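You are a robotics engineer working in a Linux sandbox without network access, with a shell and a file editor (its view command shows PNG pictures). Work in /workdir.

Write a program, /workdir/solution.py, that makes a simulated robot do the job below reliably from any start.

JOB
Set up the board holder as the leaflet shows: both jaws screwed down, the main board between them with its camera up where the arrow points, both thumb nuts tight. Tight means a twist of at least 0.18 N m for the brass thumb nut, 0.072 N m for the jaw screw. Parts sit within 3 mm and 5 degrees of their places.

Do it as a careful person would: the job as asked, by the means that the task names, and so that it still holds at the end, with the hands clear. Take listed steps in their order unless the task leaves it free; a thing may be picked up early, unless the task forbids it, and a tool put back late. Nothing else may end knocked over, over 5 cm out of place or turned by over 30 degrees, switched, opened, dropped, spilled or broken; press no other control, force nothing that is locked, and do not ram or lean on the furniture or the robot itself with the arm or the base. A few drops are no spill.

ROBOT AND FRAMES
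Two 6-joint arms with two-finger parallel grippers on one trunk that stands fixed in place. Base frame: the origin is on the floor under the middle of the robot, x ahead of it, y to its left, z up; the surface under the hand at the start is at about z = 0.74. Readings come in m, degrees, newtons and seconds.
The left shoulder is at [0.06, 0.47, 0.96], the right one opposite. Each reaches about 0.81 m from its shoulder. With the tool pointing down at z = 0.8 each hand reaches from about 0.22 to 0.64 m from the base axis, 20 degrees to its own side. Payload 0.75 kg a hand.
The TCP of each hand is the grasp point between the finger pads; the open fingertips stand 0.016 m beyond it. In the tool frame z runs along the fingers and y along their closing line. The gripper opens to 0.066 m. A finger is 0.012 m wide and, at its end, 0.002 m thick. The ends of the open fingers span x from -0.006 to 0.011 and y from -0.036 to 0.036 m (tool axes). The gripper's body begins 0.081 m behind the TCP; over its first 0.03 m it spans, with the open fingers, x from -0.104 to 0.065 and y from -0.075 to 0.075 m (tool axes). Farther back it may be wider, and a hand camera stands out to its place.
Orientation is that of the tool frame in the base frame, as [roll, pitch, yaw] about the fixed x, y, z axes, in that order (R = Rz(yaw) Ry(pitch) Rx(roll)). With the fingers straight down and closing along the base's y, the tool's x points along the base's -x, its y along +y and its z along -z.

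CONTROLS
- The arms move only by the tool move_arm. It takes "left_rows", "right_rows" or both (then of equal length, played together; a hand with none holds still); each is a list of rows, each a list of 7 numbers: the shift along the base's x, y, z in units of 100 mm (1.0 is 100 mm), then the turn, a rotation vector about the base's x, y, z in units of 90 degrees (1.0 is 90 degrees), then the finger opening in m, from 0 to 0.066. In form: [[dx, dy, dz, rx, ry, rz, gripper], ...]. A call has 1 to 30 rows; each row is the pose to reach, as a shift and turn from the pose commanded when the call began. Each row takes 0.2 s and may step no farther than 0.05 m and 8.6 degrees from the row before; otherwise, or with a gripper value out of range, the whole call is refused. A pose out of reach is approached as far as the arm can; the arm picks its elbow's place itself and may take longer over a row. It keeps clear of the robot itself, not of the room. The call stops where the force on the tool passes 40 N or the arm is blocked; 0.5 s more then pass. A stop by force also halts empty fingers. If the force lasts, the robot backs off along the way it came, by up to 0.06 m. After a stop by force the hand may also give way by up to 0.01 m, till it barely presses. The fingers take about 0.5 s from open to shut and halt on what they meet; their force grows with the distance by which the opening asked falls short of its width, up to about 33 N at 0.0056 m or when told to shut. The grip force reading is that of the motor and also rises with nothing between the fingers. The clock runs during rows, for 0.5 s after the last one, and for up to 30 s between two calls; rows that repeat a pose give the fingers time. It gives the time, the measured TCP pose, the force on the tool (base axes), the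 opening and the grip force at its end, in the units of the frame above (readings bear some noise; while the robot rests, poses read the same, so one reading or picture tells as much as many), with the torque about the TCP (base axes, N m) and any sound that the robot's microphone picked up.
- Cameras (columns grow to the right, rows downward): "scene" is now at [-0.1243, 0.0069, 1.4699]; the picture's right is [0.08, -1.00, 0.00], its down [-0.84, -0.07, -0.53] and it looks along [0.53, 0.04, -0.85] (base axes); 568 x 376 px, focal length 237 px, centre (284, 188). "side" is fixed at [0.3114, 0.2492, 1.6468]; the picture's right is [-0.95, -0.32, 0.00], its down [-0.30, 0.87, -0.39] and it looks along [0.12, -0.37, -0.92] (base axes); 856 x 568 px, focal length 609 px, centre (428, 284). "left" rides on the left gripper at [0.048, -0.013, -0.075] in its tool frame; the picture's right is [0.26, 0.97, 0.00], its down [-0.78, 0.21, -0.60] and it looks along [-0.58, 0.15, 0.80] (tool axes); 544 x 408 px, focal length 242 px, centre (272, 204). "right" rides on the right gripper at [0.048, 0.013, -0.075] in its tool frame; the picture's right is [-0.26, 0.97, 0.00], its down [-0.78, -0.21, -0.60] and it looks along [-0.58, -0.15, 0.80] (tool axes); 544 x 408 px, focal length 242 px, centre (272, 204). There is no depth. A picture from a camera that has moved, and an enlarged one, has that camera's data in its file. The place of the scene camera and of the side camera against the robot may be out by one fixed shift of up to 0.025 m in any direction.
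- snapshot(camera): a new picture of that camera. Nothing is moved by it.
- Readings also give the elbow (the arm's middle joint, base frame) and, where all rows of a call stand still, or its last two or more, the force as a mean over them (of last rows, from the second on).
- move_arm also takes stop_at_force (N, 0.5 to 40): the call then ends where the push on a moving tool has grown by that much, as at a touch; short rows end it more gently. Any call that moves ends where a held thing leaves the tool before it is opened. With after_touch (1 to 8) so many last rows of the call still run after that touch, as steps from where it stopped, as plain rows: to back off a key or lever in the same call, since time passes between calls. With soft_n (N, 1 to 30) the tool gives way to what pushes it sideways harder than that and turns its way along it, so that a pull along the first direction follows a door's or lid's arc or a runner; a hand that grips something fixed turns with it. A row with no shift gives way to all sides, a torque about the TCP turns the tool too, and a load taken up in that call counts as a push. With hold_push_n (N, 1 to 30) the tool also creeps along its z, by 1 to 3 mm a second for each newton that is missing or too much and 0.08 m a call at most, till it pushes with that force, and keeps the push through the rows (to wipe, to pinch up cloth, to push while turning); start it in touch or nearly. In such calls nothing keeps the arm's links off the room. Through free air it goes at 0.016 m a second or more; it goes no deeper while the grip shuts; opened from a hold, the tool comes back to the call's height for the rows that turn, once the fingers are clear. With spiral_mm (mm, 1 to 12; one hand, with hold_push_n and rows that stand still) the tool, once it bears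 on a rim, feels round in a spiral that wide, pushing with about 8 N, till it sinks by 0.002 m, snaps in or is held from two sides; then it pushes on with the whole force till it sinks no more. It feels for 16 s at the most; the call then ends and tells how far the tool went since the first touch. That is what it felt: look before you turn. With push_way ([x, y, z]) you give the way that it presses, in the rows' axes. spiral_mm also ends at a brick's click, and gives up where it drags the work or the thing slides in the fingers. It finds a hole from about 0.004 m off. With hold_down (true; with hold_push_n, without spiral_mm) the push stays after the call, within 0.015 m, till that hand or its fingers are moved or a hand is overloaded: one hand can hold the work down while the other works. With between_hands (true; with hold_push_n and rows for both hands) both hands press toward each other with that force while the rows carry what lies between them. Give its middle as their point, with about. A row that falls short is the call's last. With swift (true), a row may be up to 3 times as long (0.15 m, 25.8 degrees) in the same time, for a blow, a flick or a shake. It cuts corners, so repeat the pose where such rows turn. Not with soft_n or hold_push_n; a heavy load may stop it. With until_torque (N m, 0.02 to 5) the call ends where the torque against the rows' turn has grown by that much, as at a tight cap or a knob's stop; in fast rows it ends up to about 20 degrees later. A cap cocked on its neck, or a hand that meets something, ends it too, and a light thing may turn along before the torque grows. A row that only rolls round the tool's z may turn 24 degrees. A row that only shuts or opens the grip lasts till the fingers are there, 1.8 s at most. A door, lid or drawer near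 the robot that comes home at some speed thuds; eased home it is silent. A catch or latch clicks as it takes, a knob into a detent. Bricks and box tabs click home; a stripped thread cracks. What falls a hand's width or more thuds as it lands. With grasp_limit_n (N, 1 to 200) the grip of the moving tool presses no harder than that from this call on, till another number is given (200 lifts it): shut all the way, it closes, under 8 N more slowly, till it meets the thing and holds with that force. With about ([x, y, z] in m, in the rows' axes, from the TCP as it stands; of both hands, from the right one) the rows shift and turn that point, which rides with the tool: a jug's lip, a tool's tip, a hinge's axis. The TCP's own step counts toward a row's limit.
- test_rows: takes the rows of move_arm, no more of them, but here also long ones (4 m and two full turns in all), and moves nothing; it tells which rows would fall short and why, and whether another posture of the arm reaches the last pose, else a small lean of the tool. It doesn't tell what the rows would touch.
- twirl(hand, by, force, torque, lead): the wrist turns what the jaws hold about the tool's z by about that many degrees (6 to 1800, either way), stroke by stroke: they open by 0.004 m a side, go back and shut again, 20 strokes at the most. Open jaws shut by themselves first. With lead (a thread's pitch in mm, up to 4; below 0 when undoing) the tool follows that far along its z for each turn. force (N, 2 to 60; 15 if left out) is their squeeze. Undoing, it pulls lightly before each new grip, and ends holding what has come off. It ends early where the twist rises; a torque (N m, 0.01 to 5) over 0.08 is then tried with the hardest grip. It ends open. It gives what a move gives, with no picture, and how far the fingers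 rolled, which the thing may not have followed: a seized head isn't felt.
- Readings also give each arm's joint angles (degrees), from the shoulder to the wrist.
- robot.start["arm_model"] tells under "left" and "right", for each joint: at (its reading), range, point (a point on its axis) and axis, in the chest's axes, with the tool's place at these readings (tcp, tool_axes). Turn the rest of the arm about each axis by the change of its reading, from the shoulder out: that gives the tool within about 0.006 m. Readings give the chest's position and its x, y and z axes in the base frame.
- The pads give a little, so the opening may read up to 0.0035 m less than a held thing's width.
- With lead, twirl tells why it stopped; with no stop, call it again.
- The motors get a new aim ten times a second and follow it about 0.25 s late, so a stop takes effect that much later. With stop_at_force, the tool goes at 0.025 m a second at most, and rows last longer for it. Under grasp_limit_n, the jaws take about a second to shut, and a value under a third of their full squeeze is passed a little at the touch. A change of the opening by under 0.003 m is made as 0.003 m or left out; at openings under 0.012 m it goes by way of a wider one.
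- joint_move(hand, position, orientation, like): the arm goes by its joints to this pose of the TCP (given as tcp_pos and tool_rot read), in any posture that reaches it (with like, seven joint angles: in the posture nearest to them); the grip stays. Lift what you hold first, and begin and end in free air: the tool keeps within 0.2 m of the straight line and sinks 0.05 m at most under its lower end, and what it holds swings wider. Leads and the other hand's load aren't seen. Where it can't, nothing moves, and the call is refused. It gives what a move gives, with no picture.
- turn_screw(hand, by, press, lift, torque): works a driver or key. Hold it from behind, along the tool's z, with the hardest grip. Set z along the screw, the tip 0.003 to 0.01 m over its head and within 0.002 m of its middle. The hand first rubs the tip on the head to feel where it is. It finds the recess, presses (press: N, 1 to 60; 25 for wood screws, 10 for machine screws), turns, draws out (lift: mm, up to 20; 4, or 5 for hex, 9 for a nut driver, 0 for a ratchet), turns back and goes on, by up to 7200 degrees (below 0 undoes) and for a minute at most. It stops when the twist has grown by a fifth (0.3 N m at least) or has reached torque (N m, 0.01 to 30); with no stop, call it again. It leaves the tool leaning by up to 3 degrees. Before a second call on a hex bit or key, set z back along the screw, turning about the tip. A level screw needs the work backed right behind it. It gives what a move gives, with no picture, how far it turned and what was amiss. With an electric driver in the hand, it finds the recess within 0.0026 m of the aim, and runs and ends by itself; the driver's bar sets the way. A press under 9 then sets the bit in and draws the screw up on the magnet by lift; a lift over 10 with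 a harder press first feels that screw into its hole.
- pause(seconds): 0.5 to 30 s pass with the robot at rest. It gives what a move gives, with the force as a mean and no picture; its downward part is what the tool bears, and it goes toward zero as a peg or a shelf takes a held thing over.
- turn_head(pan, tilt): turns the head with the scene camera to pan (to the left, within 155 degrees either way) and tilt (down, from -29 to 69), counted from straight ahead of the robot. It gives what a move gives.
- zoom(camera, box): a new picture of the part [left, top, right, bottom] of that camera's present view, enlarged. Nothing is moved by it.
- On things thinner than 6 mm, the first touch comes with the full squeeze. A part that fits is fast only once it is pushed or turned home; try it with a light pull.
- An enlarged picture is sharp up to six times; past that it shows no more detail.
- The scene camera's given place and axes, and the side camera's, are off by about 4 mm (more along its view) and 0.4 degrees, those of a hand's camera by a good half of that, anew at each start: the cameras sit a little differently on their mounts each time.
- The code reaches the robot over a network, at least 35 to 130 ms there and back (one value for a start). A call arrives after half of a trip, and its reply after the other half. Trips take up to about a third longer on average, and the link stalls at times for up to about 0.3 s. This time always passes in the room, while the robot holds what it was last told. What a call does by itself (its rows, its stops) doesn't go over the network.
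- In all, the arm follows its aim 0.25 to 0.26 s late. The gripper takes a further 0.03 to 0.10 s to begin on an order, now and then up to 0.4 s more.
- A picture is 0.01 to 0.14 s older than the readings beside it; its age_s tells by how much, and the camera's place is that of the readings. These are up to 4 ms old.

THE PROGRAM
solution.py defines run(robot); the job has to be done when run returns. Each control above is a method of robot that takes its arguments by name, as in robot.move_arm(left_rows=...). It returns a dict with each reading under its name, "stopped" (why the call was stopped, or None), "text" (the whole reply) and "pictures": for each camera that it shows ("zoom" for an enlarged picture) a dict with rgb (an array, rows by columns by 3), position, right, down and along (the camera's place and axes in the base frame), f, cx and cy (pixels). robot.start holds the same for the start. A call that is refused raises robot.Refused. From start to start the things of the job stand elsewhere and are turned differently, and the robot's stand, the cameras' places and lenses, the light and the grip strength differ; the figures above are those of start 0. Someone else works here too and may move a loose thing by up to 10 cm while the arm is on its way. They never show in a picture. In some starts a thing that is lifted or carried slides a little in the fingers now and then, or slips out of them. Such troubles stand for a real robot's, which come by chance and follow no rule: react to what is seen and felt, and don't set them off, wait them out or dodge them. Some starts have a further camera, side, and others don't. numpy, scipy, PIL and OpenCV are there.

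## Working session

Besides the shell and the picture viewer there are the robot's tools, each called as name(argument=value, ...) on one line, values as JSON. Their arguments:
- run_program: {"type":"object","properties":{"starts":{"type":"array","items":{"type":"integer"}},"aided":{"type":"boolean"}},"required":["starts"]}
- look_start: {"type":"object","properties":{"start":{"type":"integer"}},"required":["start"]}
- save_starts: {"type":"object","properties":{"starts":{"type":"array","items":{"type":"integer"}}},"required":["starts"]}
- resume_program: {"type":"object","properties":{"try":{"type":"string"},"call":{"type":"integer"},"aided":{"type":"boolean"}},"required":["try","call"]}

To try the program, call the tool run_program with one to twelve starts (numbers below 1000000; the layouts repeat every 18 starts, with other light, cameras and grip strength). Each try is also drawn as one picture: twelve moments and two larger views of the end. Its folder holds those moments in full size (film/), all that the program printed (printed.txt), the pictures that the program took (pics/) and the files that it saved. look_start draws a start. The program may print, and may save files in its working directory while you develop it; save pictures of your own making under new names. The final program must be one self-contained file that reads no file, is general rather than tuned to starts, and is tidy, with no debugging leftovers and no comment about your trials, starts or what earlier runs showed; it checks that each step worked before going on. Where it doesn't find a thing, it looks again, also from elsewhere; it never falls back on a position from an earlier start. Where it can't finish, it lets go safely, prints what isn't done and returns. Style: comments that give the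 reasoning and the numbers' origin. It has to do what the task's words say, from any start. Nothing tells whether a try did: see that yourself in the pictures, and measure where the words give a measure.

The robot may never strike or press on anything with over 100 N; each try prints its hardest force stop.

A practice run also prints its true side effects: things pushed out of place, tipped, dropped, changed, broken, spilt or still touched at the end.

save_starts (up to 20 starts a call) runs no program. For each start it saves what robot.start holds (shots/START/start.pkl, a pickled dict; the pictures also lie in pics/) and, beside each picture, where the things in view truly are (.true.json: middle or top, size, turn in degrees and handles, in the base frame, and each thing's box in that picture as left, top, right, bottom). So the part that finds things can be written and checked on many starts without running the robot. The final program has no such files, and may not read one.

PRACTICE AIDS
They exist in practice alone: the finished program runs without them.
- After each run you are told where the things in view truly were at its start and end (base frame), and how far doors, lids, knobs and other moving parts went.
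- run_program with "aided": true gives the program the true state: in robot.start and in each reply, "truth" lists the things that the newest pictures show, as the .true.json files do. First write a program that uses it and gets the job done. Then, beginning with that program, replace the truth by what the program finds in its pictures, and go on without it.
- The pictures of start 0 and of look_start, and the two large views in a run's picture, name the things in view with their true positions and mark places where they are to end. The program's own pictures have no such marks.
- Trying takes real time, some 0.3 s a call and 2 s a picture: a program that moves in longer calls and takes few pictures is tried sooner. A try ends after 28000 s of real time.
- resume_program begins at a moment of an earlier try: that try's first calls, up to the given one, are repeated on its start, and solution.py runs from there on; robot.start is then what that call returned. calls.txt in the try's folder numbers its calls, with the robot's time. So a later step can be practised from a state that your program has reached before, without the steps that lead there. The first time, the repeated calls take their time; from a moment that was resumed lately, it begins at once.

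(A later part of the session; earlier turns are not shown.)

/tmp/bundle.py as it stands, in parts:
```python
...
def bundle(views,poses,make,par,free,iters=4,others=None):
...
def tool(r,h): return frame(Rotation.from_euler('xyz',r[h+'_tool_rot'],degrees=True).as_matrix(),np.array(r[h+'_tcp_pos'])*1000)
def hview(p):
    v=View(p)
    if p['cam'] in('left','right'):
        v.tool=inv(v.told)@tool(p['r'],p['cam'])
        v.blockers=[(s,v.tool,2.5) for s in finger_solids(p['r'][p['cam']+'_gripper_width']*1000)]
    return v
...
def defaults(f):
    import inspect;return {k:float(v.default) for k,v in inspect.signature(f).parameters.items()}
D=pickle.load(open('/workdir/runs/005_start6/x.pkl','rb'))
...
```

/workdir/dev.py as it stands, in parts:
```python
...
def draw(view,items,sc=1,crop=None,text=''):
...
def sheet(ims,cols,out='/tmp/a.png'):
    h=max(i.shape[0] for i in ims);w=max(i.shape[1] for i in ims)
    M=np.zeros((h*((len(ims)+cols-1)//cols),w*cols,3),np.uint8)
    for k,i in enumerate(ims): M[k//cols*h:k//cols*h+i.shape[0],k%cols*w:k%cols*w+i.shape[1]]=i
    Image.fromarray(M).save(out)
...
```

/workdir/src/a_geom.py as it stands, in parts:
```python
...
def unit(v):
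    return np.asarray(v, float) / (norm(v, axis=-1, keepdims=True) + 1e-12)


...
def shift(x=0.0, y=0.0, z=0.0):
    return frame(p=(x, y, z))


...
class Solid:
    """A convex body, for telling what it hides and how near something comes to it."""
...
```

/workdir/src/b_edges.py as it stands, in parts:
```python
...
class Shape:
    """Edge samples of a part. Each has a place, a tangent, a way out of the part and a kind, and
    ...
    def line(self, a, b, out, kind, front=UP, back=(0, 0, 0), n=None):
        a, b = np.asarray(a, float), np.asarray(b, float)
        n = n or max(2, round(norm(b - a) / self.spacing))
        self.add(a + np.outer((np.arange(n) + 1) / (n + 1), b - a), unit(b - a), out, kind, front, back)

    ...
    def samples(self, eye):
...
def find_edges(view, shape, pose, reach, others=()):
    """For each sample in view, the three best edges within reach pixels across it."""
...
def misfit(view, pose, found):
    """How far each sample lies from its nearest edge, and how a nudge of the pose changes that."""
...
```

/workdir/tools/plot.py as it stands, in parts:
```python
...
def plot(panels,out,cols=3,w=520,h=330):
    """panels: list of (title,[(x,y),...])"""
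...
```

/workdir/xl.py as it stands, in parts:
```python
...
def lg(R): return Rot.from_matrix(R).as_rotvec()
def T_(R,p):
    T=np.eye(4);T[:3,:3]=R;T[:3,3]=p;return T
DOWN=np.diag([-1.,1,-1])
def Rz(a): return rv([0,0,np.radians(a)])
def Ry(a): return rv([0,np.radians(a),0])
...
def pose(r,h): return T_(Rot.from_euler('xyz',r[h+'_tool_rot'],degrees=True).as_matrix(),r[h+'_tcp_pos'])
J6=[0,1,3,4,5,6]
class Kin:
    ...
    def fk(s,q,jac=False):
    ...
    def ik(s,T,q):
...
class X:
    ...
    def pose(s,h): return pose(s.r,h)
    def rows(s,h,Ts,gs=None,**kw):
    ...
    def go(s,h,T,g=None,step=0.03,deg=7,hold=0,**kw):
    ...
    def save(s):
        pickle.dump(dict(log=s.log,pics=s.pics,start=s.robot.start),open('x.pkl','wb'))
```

View /tmp/a.png

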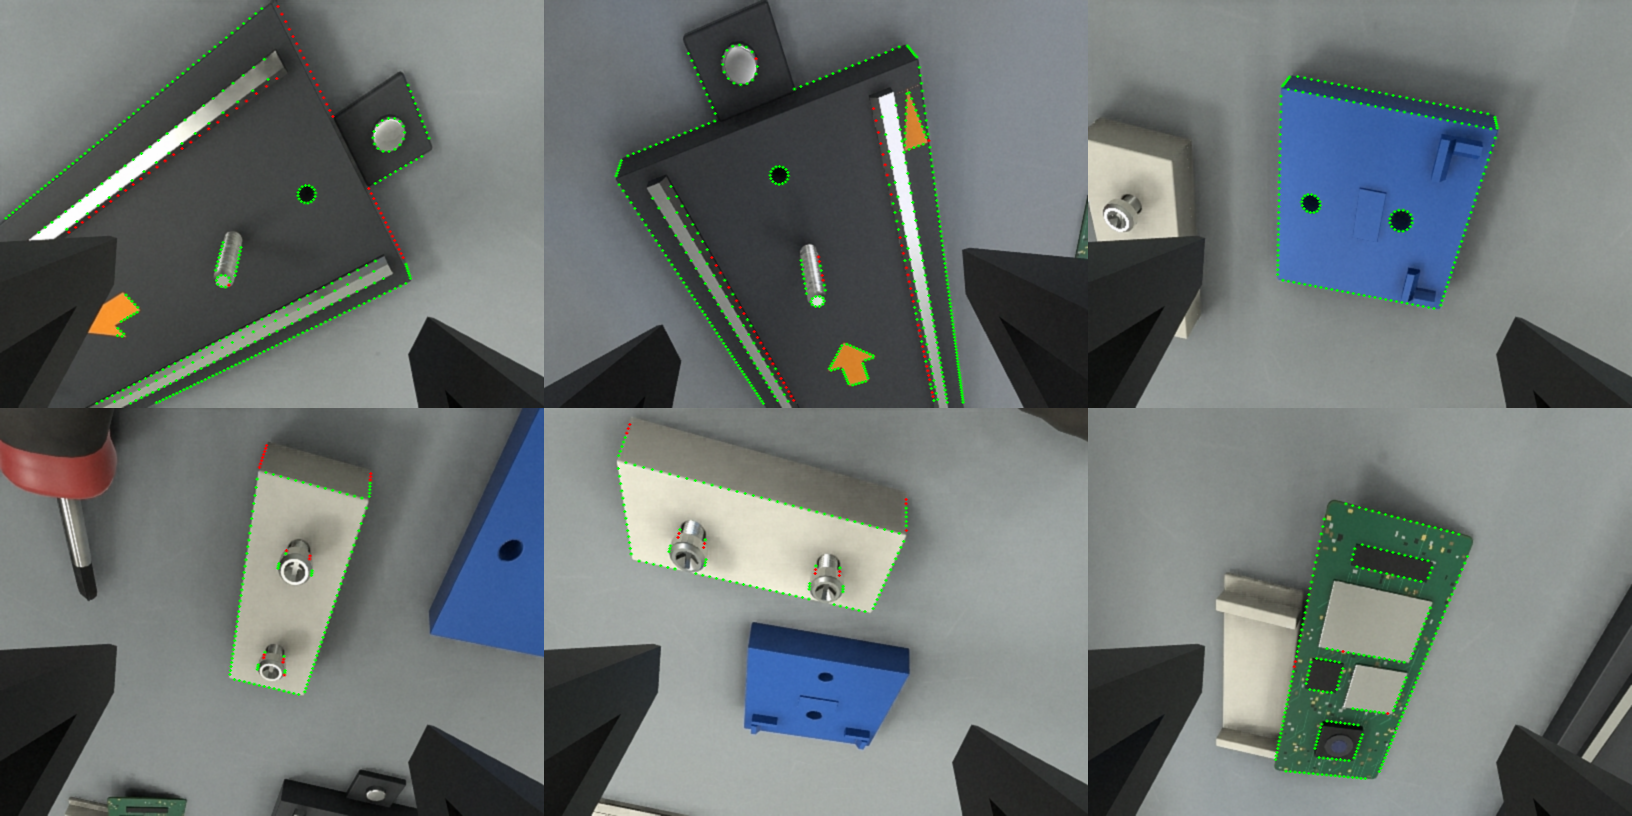

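```bash
cd /workdir; cat > solution.py <<'E'
import sys; sys.path.insert(0,'/workdir')
from xl import *
def run(robot):
    x=X(robot);h='left';k=x.kin[h]
    x.go('right',T_(DOWN,[0.33,-0.45,1.0]))
    T0=T_(Rz(-45)@Ry(-20)@DOWN,[0.46,0.05,0.86])
    x.go(h,T0)
    q0=k.ik(T0,x.q(h))
    b=np.radians([.8,3,1.5,1,1,1])
    for prof in([1,1,0],[1,1,.6,.3,.1,0],None):
      for d in np.arange(0,.49,.025):
        q=q0+np.radians(d)
        if prof: x.rows(h,[k.fk(q-b*f) for f in prof])
        else: x.rows(h,[k.fk(q+np.radians([.5,1.6,.8,.6,.6,.6])*f) for f in(-1,1,-.8,.65,-.5,.35,-.2,.1,0)])
    x.save()
E
cat > /tmp/j.py <<'E'
import sys,glob; sys.path[:0]=['/workdir','/workdir/tools']
from xl import *
from plot import plot
P=[['j%d'%j,[]] for j in range(6)]+[['cart err %d'%j,[]] for j in range(3)]
for f in sorted(glob.glob(sys.argv[1])):
    d=pickle.load(open(f,'rb'));k=Kin(d['start'],'left')
    L=[l for l in d['log'] if l[0]=='left'][1:]
    qr=np.array([np.array(l[2]['left_joint angles'])[J6] for l in L])
    qc=np.degrees([k.ik(l[1],np.radians(q)) for l,q in zip(L,qr)])
    qm=np.degrees([k.ik(pose(l[2],'left'),np.radians(q)) for l,q in zip(L,qr)])
    for j in range(6): P[j][1].append((np.arange(len(L)),qm[:,j]-qc[:,j]))
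    for j in range(3): P[6+j][1].append((np.arange(len(L)),[1000*(pose(l[2],'left')[j,3]-l[1][j,3]) for l in L]))
plot(P,'/tmp/a.png',h=260)
E
```

```text
(no output)
```

run_program(starts=[6,3])

```text
start 6: the program crashed; ended at 30 s after 23 calls; force stops 0; side effects: none; picture: runs/006_start6/film.png
truly, at the start (base frame, m): blue holder jaw middle [0.443, 0.269, 0.748], turned -177.0 degrees; blue holder jaw middle [0.459, -0.175, 0.748], turned -16.0 degrees; green main board middle [0.316, 0.036, 0.748], turned -94.0 degrees; jaw screw middle [0.37, 0.255, 0.755], turned -90.0 degrees; jaw screw middle [0.37, 0.219, 0.755], turned -90.0 degrees; brass thumb nut middle [0.274, -0.116, 0.746], turned -11.0 degrees; brass thumb nut middle [0.273, -0.166, 0.746], turned -116.0 degrees; stubby screwdriver middle [0.305, 0.262, 0.756], turned -90.0 degrees; leaflet middle [0.706, 0.036, 0.873], turned -102.0 degrees
truly, at the end (base frame, m): blue holder jaw middle [0.443, 0.269, 0.748], turned -177.0 degrees; blue holder jaw middle [0.459, -0.175, 0.748], turned -16.0 degrees; green main board middle [0.316, 0.036, 0.748], turned -94.0 degrees; jaw screw middle [0.37, 0.255, 0.755], turned -90.0 degrees; jaw screw middle [0.37, 0.219, 0.755], turned -90.0 degrees; brass thumb nut middle [0.274, -0.116, 0.746], turned -11.0 degrees; brass thumb nut middle [0.273, -0.166, 0.746], turned -116.0 degrees; leaflet middle [0.706, 0.036, 0.873], turned -102.0 degrees; stubby screwdriver middle [0.305, 0.262, 0.756], turned -90.0 degrees; yellow screwdriver middle [0.318, -0.685, 0.81], turned 137.0 degrees
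Traceback (most recent call last):
  File "solution.py", line 13, in run
    if prof: x.rows(h,[k.fk(q-b*f) for f in prof])
             ~~~~~~^^^^^^^^^^^^^^^^^^^^^^^^^^^^^^^
  File "/workdir/xl.py", line 52, in rows
    s.r=s.robot.move_arm(**{h+'_rows':[[float(x) for x in r] for r in rows]},**kw)
        ~~~~~~~~~~~~~~~~^^^^^^^^^^^^^^^^^^^^^^^^^^^^^^^^^^^^^^^^^^^^^^^^^^^^^^^^^^
Refused: row 1 steps farther than a row can; nothing moved

start 3: the program crashed; ended at 31 s after 23 calls; force stops 0; side effects: none; picture: runs/006_start3/film.png
truly, at the start (base frame, m): blue holder jaw middle [0.68, 0.22, 0.748], turned -173.0 degrees; blue holder jaw middle [0.567, -0.173, 0.748], turned 8.0 degrees; green main board middle [0.34, 0.035, 0.742], turned -87.0 degrees; jaw screw middle [0.47, 0.255, 0.755], turned -90.0 degrees; jaw screw middle [0.47, 0.219, 0.755], turned -90.0 degrees; brass thumb nut middle [0.384, -0.058, 0.746], turned 87.0 degrees; brass thumb nut middle [0.331, -0.143, 0.746], turned -77.0 degrees; stubby screwdriver middle [0.359, 0.159, 0.756], turned -71.0 degrees
truly, at the end (base frame, m): blue holder jaw middle [0.68, 0.22, 0.748], turned -173.0 degrees; blue holder jaw middle [0.567, -0.173, 0.748], turned 8.0 degrees; green main board middle [0.34, 0.035, 0.742], turned -87.0 degrees; jaw screw middle [0.47, 0.255, 0.755], turned -90.0 degrees; jaw screw middle [0.47, 0.219, 0.755], turned -90.0 degrees; brass thumb nut middle [0.384, -0.058, 0.746], turned 87.0 degrees; brass thumb nut middle [0.331, -0.143, 0.746], turned -77.0 degrees; stubby screwdriver middle [0.359, 0.159, 0.756], turned -71.0 degrees; yellow screwdriver middle [0.418, -0.685, 0.81], turned 137.0 degrees; leaflet middle [0.758,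 -0.103, 0.873], turned -93.0 degrees
Traceback (most recent call last):
  File "solution.py", line 13, in run
    if prof: x.rows(h,[k.fk(q-b*f) for f in prof])
             ~~~~~~^^^^^^^^^^^^^^^^^^^^^^^^^^^^^^^
  File "/workdir/xl.py", line 52, in rows
    s.r=s.robot.move_arm(**{h+'_rows':[[float(x) for x in r] for r in rows]},**kw)
        ~~~~~~~~~~~~~~~~^^^^^^^^^^^^^^^^^^^^^^^^^^^^^^^^^^^^^^^^^^^^^^^^^^^^^^^^^^
Refused: row 1 steps farther than a row can; nothing moved
```

```bash
cd /workdir; python3 /tmp/j.py 'runs/006*/x.pkl'
```

```text
Traceback (most recent call last):
  File "/tmp/j.py", line 13, in <module>
    plot(P,'/tmp/a.png',h=260)
    ~~~~^^^^^^^^^^^^^^^^^^^^^^
  File "/workdir/tools/plot.py", line 8, in plot
    X=np.concatenate([np.asarray(c[0],float) for c in cs]);Y=np.concatenate([np.asarray(c[1],float) for c in cs])
ValueError: need at least one array to concatenate
```

View /tmp/a.png

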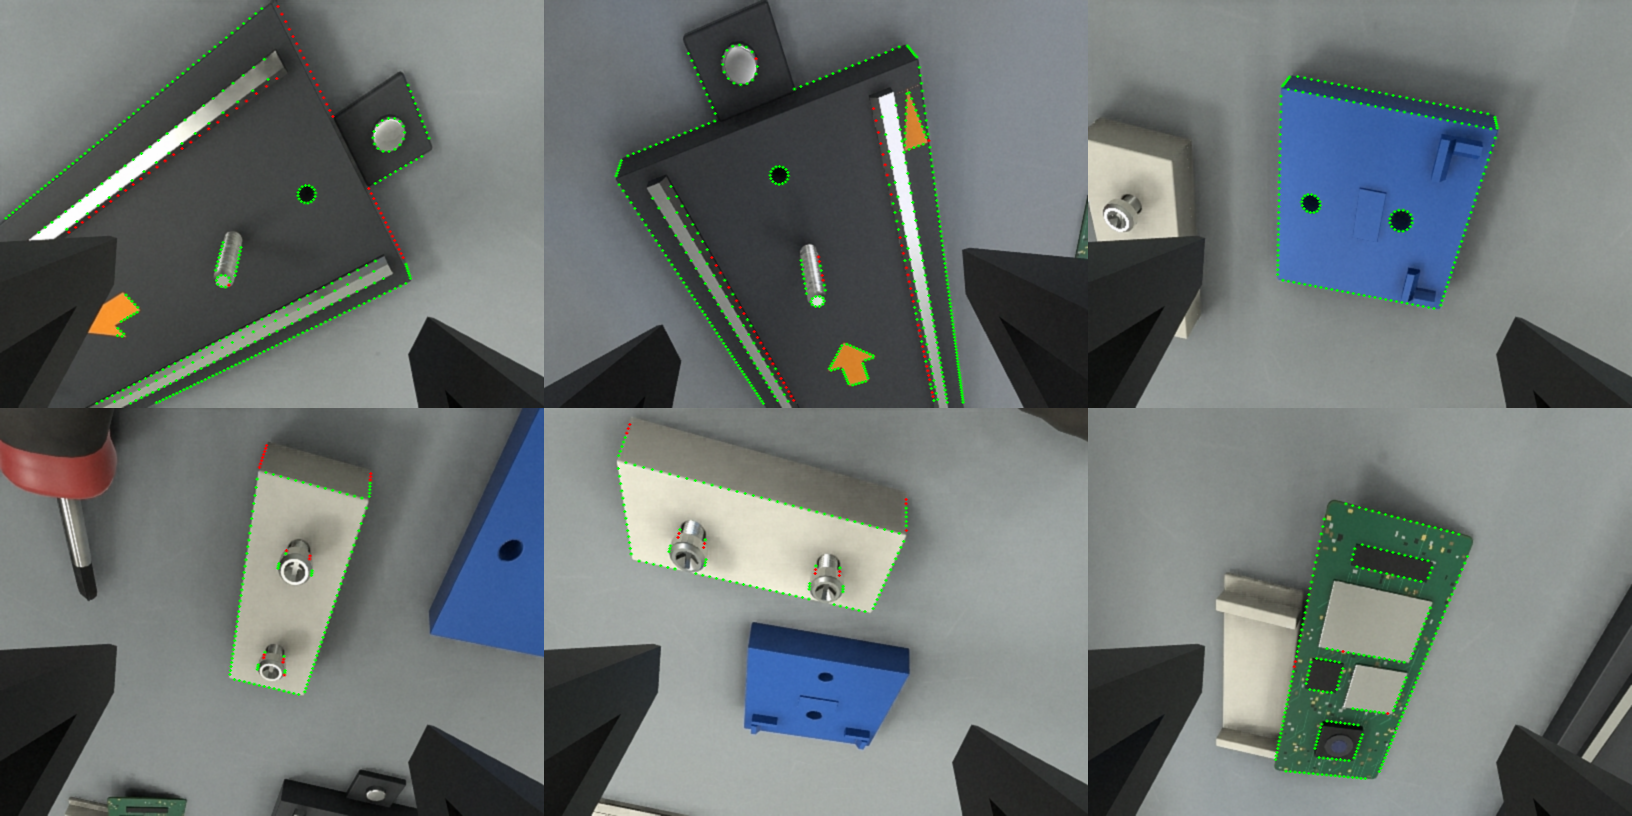

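```bash
cd /workdir; sed -i 's/\[1,1,0\],\[1,1,.6,.3,.1,0\]/[.5,1,1,.5,0],[.5,1,1,.6,.3,.15,.07,0,0]/' solution.py; rm /tmp/a.png
```

```text
(no output)
```

run_program(starts=[3])

```text
start 3: the program ran to its end; ended at 137 s after 62 calls; force stops 0; side effects: none; picture: runs/007_start3/film.png
truly, at the start (base frame, m): blue holder jaw middle [0.68, 0.22, 0.748], turned -173.0 degrees; blue holder jaw middle [0.567, -0.173, 0.748], turned 8.0 degrees; green main board middle [0.34, 0.035, 0.742], turned -87.0 degrees; jaw screw middle [0.47, 0.255, 0.755], turned -90.0 degrees; jaw screw middle [0.47, 0.219, 0.755], turned -90.0 degrees; brass thumb nut middle [0.384, -0.058, 0.746], turned 87.0 degrees; brass thumb nut middle [0.331, -0.143, 0.746], turned -77.0 degrees; stubby screwdriver middle [0.359, 0.159, 0.756], turned -71.0 degrees
truly, at the end (base frame, m): blue holder jaw middle [0.68, 0.22, 0.748], turned -173.0 degrees; blue holder jaw middle [0.567, -0.173, 0.748], turned 8.0 degrees; green main board middle [0.34, 0.035, 0.742], turned -87.0 degrees; jaw screw middle [0.47, 0.255, 0.755], turned -90.0 degrees; jaw screw middle [0.47, 0.219, 0.755], turned -90.0 degrees; brass thumb nut middle [0.384, -0.058, 0.746], turned 87.0 degrees; brass thumb nut middle [0.331, -0.143, 0.746], turned -77.0 degrees; stubby screwdriver middle [0.359, 0.159, 0.756], turned -71.0 degrees; yellow screwdriver middle [0.418, -0.685, 0.81], turned 137.0 degrees; leaflet middle [0.758, -0.103, 0.873], turned -93.0 degrees
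```

```bash
cd /workdir; python3 /tmp/j.py 'runs/007*/x.pkl'
```

```text
(no output)
```

View /tmp/a.png

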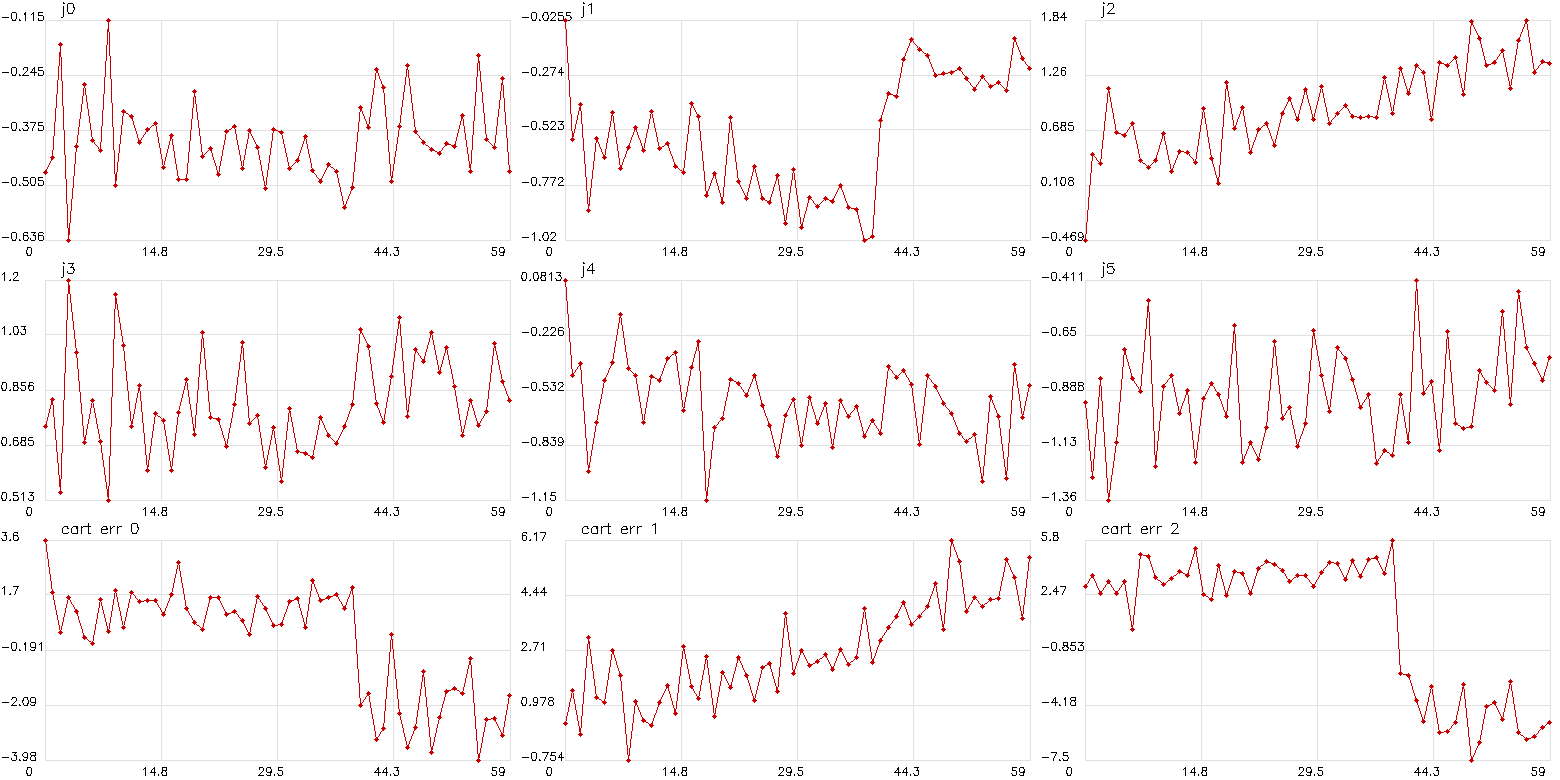

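```bash
cd /workdir; cat > /tmp/k.py <<'E'
import sys,glob; sys.path[:0]=['/workdir','/workdir/tools']
from xl import *
np.set_printoptions(precision=2)
d=pickle.load(open('runs/007_start3/x.pkl','rb'));k=Kin(d['start'],'left')
L=[l for l in d['log'] if l[0]=='left'][1:]
qr=np.array([np.array(l[2]['left_joint angles'])[J6] for l in L])
qc=np.degrees([k.ik(l[1],np.radians(q)) for l,q in zip(L,qr)])
qm=np.degrees([k.ik(pose(l[2],'left'),np.radians(q)) for l,q in zip(L,qr)])
E=np.array([np.r_[1000*(pose(l[2],'left')[:3,3]-l[1][:3,3]),np.degrees(lg(pose(l[2],'left')[:3,:3]@l[1][:3,:3].T))] for l in L])
for a in(1,21,41):
    print('cart sd',np.diff(E[a:a+19],axis=0).std(0)/1.41,'joint sd',np.diff((qm-qc)[a:a+19],axis=0).std(0)/1.41)
print(np.corrcoef(np.diff(qm-qc,axis=0)[np.r_[1:19,21:39,41:59]].T))
print(np.c_[E[21:33],qr[21:33]])
print(np.diff([l[2]['clock'] for l in L])[::4])
E
python3 /tmp/k.py
```

```text
cart sd [0.71 1.08 1.22 0.14 0.12 0.09] joint sd [0.14 0.15 0.31 0.2  0.23 0.23]
cart sd [0.48 0.74 0.61 0.11 0.12 0.12] joint sd [0.05 0.1  0.18 0.09 0.12 0.14]
cart sd [1.23 0.78 1.35 0.16 0.17 0.17] joint sd [0.1  0.06 0.26 0.1  0.19 0.23]
[[ 1.    0.32 -0.14 -0.71  0.13  0.69]
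 [ 0.32  1.   -0.62 -0.19  0.5   0.26]
 [-0.14 -0.62  1.    0.18 -0.71 -0.1 ]
 [-0.71 -0.19  0.18  1.   -0.2  -0.67]
 [ 0.13  0.5  -0.71 -0.2   1.    0.14]
 [ 0.69  0.26 -0.1  -0.67  0.14  1.  ]]
[[ 1.61  1.53  2.53 -0.58 -0.09 -0.35 46.2  37.9  73.8   0.1  48.    0.8 ]
 [ 1.61  2.46  4.07 -0.61 -0.16 -0.35 46.2  37.7  74.    0.   48.    0.9 ]
 [ 1.02  1.9   4.5  -0.65 -0.24 -0.36 46.3  37.6  74.1   0.1  47.9   0.8 ]
 [ 1.13  1.13  4.34 -0.81 -0.05  0.03 46.3  37.7  74.    0.2  48.1   1.4 ]
 [ 0.83  2.16  3.97 -0.84  0.02 -0.11 46.2  37.6  74.2   0.5  48.    1.  ]
 [ 0.34  2.29  3.3  -0.67 -0.12 -0.25 46.3  37.7  74.3   0.2  48.    1.1 ]
 [ 1.65  1.42  3.64 -0.84 -0.33 -0.36 46.3  37.8  74.2   0.3  47.7   1.  ]
 [ 1.26  3.85  3.67 -0.53 -0.19 -0.23 46.3  37.7  74.5   0.1  48.    1.1 ]
 [ 0.66  1.97  3.   -0.69  0.    0.06 46.4  37.8  74.3   0.2  48.    1.5 ]
 [ 0.67  2.7   3.83 -0.66 -0.27 -0.18 46.4  37.6  74.7   0.2  47.8   1.3 ]
 [ 1.48  2.23  4.46 -0.75 -0.14 -0.16 46.4  37.8  74.3   0.3  48.2   1.3 ]
 [ 1.59  2.36  4.39 -0.79 -0.22  0.04 46.4  37.8  74.3   0.3  48.1   1.5 ]]
[1.7 1.7 1.7 1.7 1.6 2.5 2.5 2.4 2.4 2.4 2.6 2.5 2.5 2.5 2.4]
```

```bash
cd /workdir; cat > solution.py <<'E'
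import sys; sys.path.insert(0,'/workdir')
from xl import *
def run(robot):
    x=X(robot);h='left';k=x.kin[h]
    x.go('right',T_(DOWN,[0.33,-0.45,1.0]))
    T0=T_(Rz(-45)@Ry(-20)@DOWN,[0.46,0.05,0.86])
    x.go(h,T0)
    q=k.ik(T0,x.q(h))
    for j,st in((0,.04),(2,.1),(3,.08),(4,.08)):
        for s in [1]*14+[-1]*14:
            q=q+np.radians(s*st)*np.eye(6)[j];x.rows(h,[k.fk(q)])
    x.save()
E
cat > /tmp/j.py <<'E'
import sys,glob; sys.path[:0]=['/workdir','/workdir/tools']
from xl import *
from plot import plot
P=[['j%d'%j,[]] for j in range(6)]
for f in sorted(glob.glob(sys.argv[1])):
    d=pickle.load(open(f,'rb'));k=Kin(d['start'],'left')
    L=[l for l in d['log'] if l[0]=='left']
    qr=np.array([np.array(l[2]['left_joint angles'])[J6] for l in L])
    qc=np.degrees([k.ik(l[1],np.radians(q)) for l,q in zip(L,qr)])
    qm=np.degrees([k.ik(pose(l[2],'left'),np.radians(q)) for l,q in zip(L,qr)])
    for j in range(6): P[j][1]+=[(np.arange(len(L)),qm[:,j]-qm[0,j]),(np.arange(len(L)),qc[:,j]-qc[0,j])]
plot(P,'/tmp/a.png',h=300)
E
rm /tmp/a.png
```

```text
(no output)
```

run_program(starts=[3])

```text
start 3: the program ran to its end; ended at 101 s after 114 calls; force stops 0; side effects: none; picture: runs/008_start3/film.png
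truly, at the start (base frame, m): blue holder jaw middle [0.68, 0.22, 0.748], turned -173.0 degrees; blue holder jaw middle [0.567, -0.173, 0.748], turned 8.0 degrees; green main board middle [0.34, 0.035, 0.742], turned -87.0 degrees; jaw screw middle [0.47, 0.255, 0.755], turned -90.0 degrees; jaw screw middle [0.47, 0.219, 0.755], turned -90.0 degrees; brass thumb nut middle [0.384, -0.058, 0.746], turned 87.0 degrees; brass thumb nut middle [0.331, -0.143, 0.746], turned -77.0 degrees; stubby screwdriver middle [0.359, 0.159, 0.756], turned -71.0 degrees
truly, at the end (base frame, m): blue holder jaw middle [0.68, 0.22, 0.748], turned -173.0 degrees; blue holder jaw middle [0.567, -0.173, 0.748], turned 8.0 degrees; green main board middle [0.34, 0.035, 0.742], turned -87.0 degrees; jaw screw middle [0.47, 0.255, 0.755], turned -90.0 degrees; jaw screw middle [0.47, 0.219, 0.755], turned -90.0 degrees; brass thumb nut middle [0.384, -0.058, 0.746], turned 87.0 degrees; brass thumb nut middle [0.331, -0.143, 0.746], turned -77.0 degrees; stubby screwdriver middle [0.359, 0.159, 0.756], turned -71.0 degrees; yellow screwdriver middle [0.418, -0.685, 0.81], turned 137.0 degrees; leaflet middle [0.758, -0.103, 0.873], turned -93.0 degrees
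```

```bash
cd /workdir; python3 /tmp/j.py 'runs/008*/x.pkl'
```

```text
(no output)
```

View /tmp/a.png

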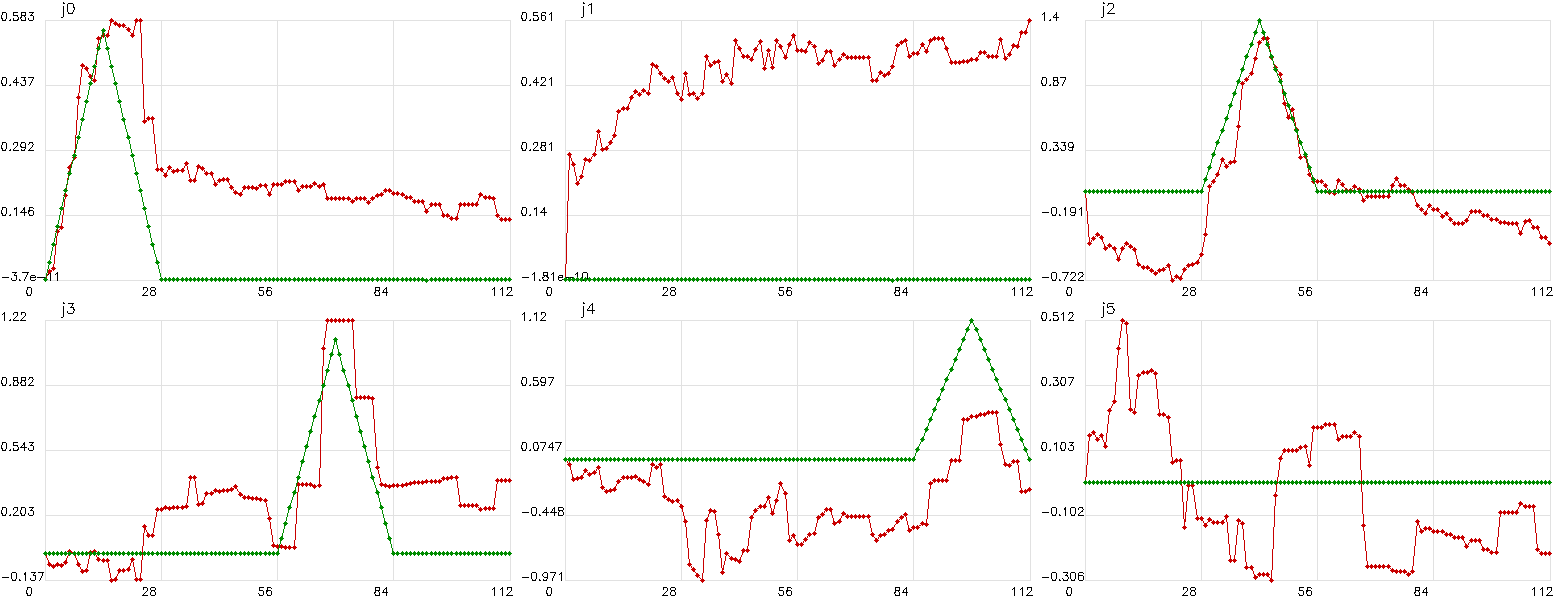

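```bash
cd /workdir; cat > solution.py <<'E'
import sys; sys.path.insert(0,'/workdir')
from xl import *
np.set_printoptions(precision=2)
def run(robot):
    x=X(robot);h='left';k=x.kin[h]
    x.go('right',T_(DOWN,[0.33,-0.45,1.0]))
    T0=T_(Rz(-45)@Ry(-20)@DOWN,[0.46,0.05,0.86])
    x.go(h,T0)
    def S(d): T=T0.copy();T[:3,3]+=np.array(d)/1000;return T
    out={}
    def rep(name,f,n=10):
        E=[]
        for i in range(n): f(i);P=x.pose(h);E.append(np.r_[(P[:3,3]-T0[:3,3])*1000,np.degrees(lg(P[:3,:3]@T0[:3,:3].T))])
        E=np.array(E);out[name]=E;print(name,'mean',E[1:].mean(0),'sd',E[1:].std(0))
    up=[10,10,25]
    rep('fast',lambda i:x.rows(h,[S(up),S(up),T0]))
    rep('hold',lambda i:x.rows(h,[S(up),S(up),T0,T0,T0,T0,T0,T0]))
    rep('slow',lambda i:x.rows(h,[S(up),S(up)]+[S(np.array(up)*f) for f in np.linspace(.9,0,10)]))
    rep('two',lambda i:(x.rows(h,[S(up)]),x.rows(h,[T0])))
    rep('force',lambda i:(x.rows(h,[S(up)]),x.rows(h,[T0],stop_at_force=40)))
    def jm(i):
        for T in(S(up),T0):
            x.r=robot.joint_move(hand=h,position=T[:3,3].tolist(),orientation=Rot.from_matrix(T[:3,:3]).as_euler('xyz',degrees=True).tolist(),like=x.r[h+'_joint angles'])
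    rep('joint',jm)
    rep('xstep',lambda i:x.rows(h,[S([0.15*i,0,0])]),30)
    print(out['xstep'][:,0]);print(out['xstep'][:,1]);print(out['xstep'][:,2]);print(out['xstep'][:,5])
    x.save()
E
```

```text
(no output)
```

run_program(starts=[3])

```text
start 3: the program ran to its end; ended at 159 s after 122 calls; force stops 0; side effects: none; picture: runs/009_start3/film.png
truly, at the start (base frame, m): blue holder jaw middle [0.68, 0.22, 0.748], turned -173.0 degrees; blue holder jaw middle [0.567, -0.173, 0.748], turned 8.0 degrees; green main board middle [0.34, 0.035, 0.742], turned -87.0 degrees; jaw screw middle [0.47, 0.255, 0.755], turned -90.0 degrees; jaw screw middle [0.47, 0.219, 0.755], turned -90.0 degrees; brass thumb nut middle [0.384, -0.058, 0.746], turned 87.0 degrees; brass thumb nut middle [0.331, -0.143, 0.746], turned -77.0 degrees; stubby screwdriver middle [0.359, 0.159, 0.756], turned -71.0 degrees
truly, at the end (base frame, m): blue holder jaw middle [0.68, 0.22, 0.748], turned -173.0 degrees; blue holder jaw middle [0.567, -0.173, 0.748], turned 8.0 degrees; green main board middle [0.34, 0.035, 0.742], turned -87.0 degrees; jaw screw middle [0.47, 0.255, 0.755], turned -90.0 degrees; jaw screw middle [0.47, 0.219, 0.755], turned -90.0 degrees; brass thumb nut middle [0.384, -0.058, 0.746], turned 87.0 degrees; brass thumb nut middle [0.331, -0.143, 0.746], turned -77.0 degrees; stubby screwdriver middle [0.359, 0.159, 0.756], turned -71.0 degrees; yellow screwdriver middle [0.418, -0.685, 0.81], turned 137.0 degrees; leaflet middle [0.758, -0.103, 0.873], turned -93.0 degrees
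fast mean [-0.8  -0.24  2.62 -0.5   0.42 -0.44] sd [0.57 0.81 0.75 0.05 0.03 0.01]
hold mean [-1.57  1.23  1.72 -0.35  0.45 -0.43] sd [1.33 1.69 1.57 0.12 0.12 0.04]
slow mean [ 0.22  1.94  2.39 -0.41  0.39 -0.27] sd [0.4  0.41 0.38 0.04 0.04 0.05]
two mean [-1.52  0.97  1.87 -0.47  0.44 -0.48] sd [0.58 0.53 0.79 0.09 0.08 0.05]
force mean [-0.91  1.9   2.58 -0.42  0.38 -0.28] sd [0.7  0.63 0.71 0.06 0.06 0.04]
joint mean [-1.44  1.16 -4.3   0.43  0.56 -0.13] sd [0.25 0.28 0.21 0.   0.   0.  ]
xstep mean [-1.56  2.19 -7.47  0.71  0.71 -0.08] sd [0.48 0.16 1.11 0.07 0.07 0.04]
[-1.7 -1.7 -1.8 -1.8 -1.8 -1.8 -2.1 -2.1 -2.1 -2.1 -2.1 -2.1 -2.  -2.  -1.7 -1.6 -1.6 -1.8 -1.6 -1.5 -1.5 -1.4 -1.3 -1.1 -1.  -0.8 -0.7 -0.8 -0.7 -0.6]
[1.8 1.9 2.  1.9 1.9 2.  2.  2.1 2.1 2.2 2.2 2.2 2.2 2.2 2.3 2.3 2.3 2.2 2.2 2.1 2.1 2.2 2.2 2.4 2.4 2.5 2.5 2.3 2.3 2.2]
[-4.8 -5.1 -5.3 -5.7 -5.9 -6.1 -6.4 -6.5 -6.7 -6.9 -7.  -7.1 -7.2 -7.3 -7.5 -7.5 -7.6 -8.4 -8.4 -8.4 -8.4 -8.5 -8.5 -8.4 -8.6 -8.6 -8.6 -8.7 -8.6 -8.6]
[-0.1 -0.1 -0.1 -0.1 -0.1 -0.1 -0.1 -0.1 -0.1 -0.1 -0.1 -0.1 -0.1 -0.1 -0.1 -0.1 -0.1 -0.1 -0.1 -0.1 -0.1 -0.1 -0.1 -0.  -0.  -0.  -0.  -0.  -0.  -0. ]
```

```bash
cd /workdir; cat > /tmp/k.py <<'E'
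import sys,glob; sys.path[:0]=['/workdir','/workdir/tools']
from xl import *
from plot import plot
d=pickle.load(open('runs/009_start3/x.pkl','rb'));k=Kin(d['start'],'left')
L=[l for l in d['log'] if l[0]=='left'];T0=L[0][1]
L=[l for l in L if abs(l[1][2,3]-T0[2,3])<1e-6]
qr=np.array([np.array(l[2]['left_joint angles'])[J6] for l in L])
qc=np.degrees([k.ik(l[1],np.radians(q)) for l,q in zip(L,qr)])
qm=np.degrees([k.ik(pose(l[2],'left'),np.radians(q)) for l,q in zip(L,qr)])
n=np.arange(len(L))
P=[['j%d'%j,[(n,qm[:,j]-qc[0,j]),(n,qc[:,j]-qc[0,j])]] for j in range(6)]
plot(P,'/tmp/a.png',h=250)
E
python3 /tmp/k.py
```

```text
(no output)
```

View /tmp/a.png

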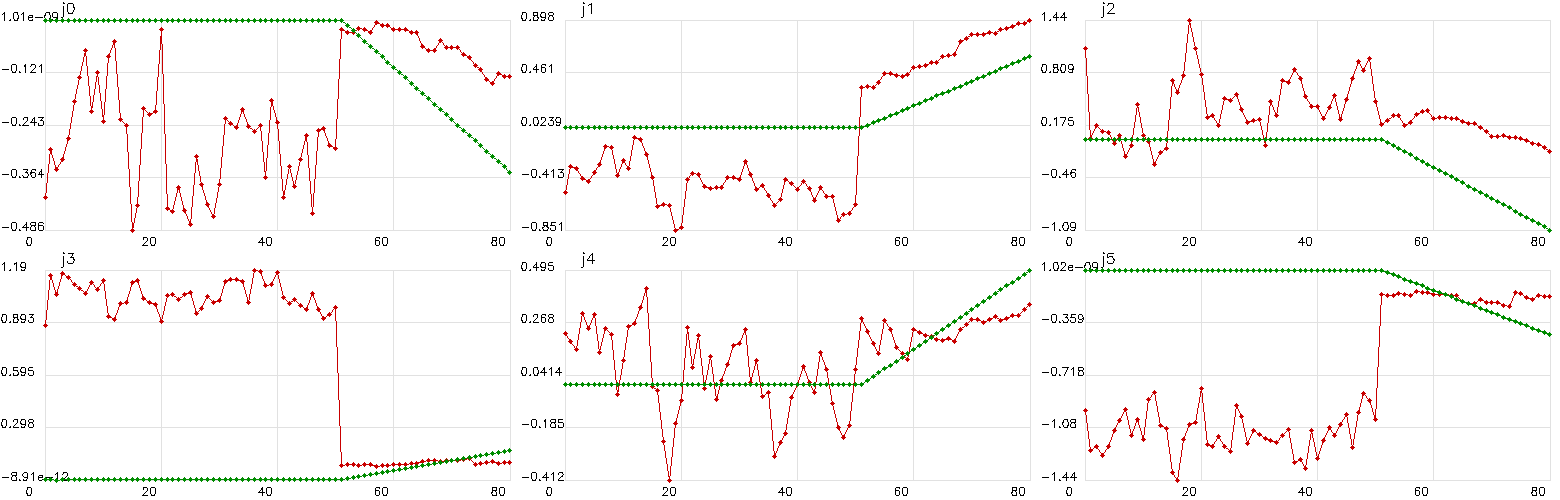

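```bash
cd /workdir; cat > /tmp/f.py <<'E'
exec(open('/tmp/bundle.py').read().split("if __name__")[0])
from scipy.optimize import least_squares
def fingers(g,xa=-5,xb=5,t=1.5,xa2=-10,xb2=14,t2=11,y0=0,y2=0,zt=16,z2=-10,xo=0,xo2=0):
    s=Shape(1.0)
    for k in(1,-1):
        tip=np.array([[xa,y0,zt],[xb,y0,zt],[xb+xo,t,zt],[xa,t,zt]],float);root=np.array([[xa2,y2,z2],[xb2,y2,z2],[xb2+xo2,t2,z2],[xa2,t2,z2]],float)
        tip,root=[(P+(0,g/2,0))*(1,k,1) for P in(tip,root)]
        mid=(tip.mean(0)+root.mean(0))/2
        N=[]
        for i in range(4):
            n=unit(np.cross(tip[(i+1)%4]-tip[i],root[i]-tip[i]));N.append(n*np.sign(n@(tip[i]-mid)))
        for i in range(4):
            a,b=N[i],N[i-1]
            s.line(tip[i],root[i],a+b,DARK,a,b,n=24);s.line(tip[i],root[i],a+b,DARK,b,a,n=24)
            s.line(tip[i],tip[(i+1)%4],UP+a,DARK,a,UP,n=8 if i%2==0 else 2)
        s.solids.append(Solid(np.r_[tip,root]))
    return s
if __name__=='__main__':
    pics=[p for p in D['pics'] if p['tag']=='fingz' and p['r'][p['cam']+'_gripper_width']>0.005]
    V=[hview(p) for p in pics];G=[p['r'][p['cam']+'_gripper_width']*1000 for p in pics];H=[p['cam']=='right' for p in pics]
    for v in V:v.blockers=[]
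    names='xa xb t xa2 xb2 t2 y0 y2 xo2'.split();par=defaults(lambda xa=-5,xb=5,t=1.5,xa2=-10,xb2=14,t2=11,y0=0,y2=0,xo2=0:0)
    x=np.r_[[par[k] for k in names],np.zeros(6)];x0=x.copy()
    def get(x,i): return fingers(G[i],**dict(zip(names,x))),V[i].tool@shift(*x[9+3*H[i]:12+3*H[i]])
    for reach in(14,10,6,4,3,2,2):
        A=np.diag(1/np.r_[[5]*9,[1.5]*6]**2);b=A@(x0-x);n=0
        from scipy.spatial import cKDTree
        for i,v in enumerate(V):
            sh,T=get(x,i);fd=find_edges(v,sh,T,reach);off,J=misfit(v,T,fd);S=fd[0];eye=inv(T)[:3,3];Dm=np.zeros((len(S),15))
            for j in range(9):
                S2=get(x+0.01*np.eye(15)[j],i)[0].samples(eye);key=lambda S:np.c_[S[:,:3],S[:,3:9]*3]
                dd,k=cKDTree(key(S2)).query(key(S));d=(S2[k,:3]-S[:,:3])/0.01;d[dd>0.05]=0;Dm[:,j]=(J[:,:3]*(d@T[:3,:3].T)).sum(1)
            Dm[:,9+3*H[i]:12+3*H[i]]=J[:,:3]@T[:3,:3]
            w=np.clip(1-(off/reach/1.2)**2,0,1)**2;A+=Dm.T@(Dm*w[:,None]);b+=Dm.T@(w*off)
        x+=np.linalg.solve(A,b)
    print(dict(zip(names,x.round(2).tolist())),x[9:],G)
    for i in(0,5): print(inv(V[i].tool)[:3,3],inv(get(x,i)[1])[:3,3])
    sheet([draw(V[i],[get(x,i)]) for i in(0,3,4,5,8,9)],3)
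E
python3 /tmp/f.py
```

```text
{'xa': -3.03, 'xb': 6.94, 't': 1.52, 'xa2': -12.32, 'xb2': 12.95, 't2': 13.63, 'y0': -0.15, 'y2': 2.44, 'xo2': -1.05} [ 1.3   0.13  1.16 -1.25 -1.04  4.57] [66.0, 58.0, 44.0, 28.1, 8.0, 66.0, 58.0, 44.0, 28.1, 8.0]
[ 47.79 -12.05 -75.31] [ 46.48 -12.18 -76.47]
[ 48.08  12.56 -73.97] [ 49.33  13.6  -78.54]
```

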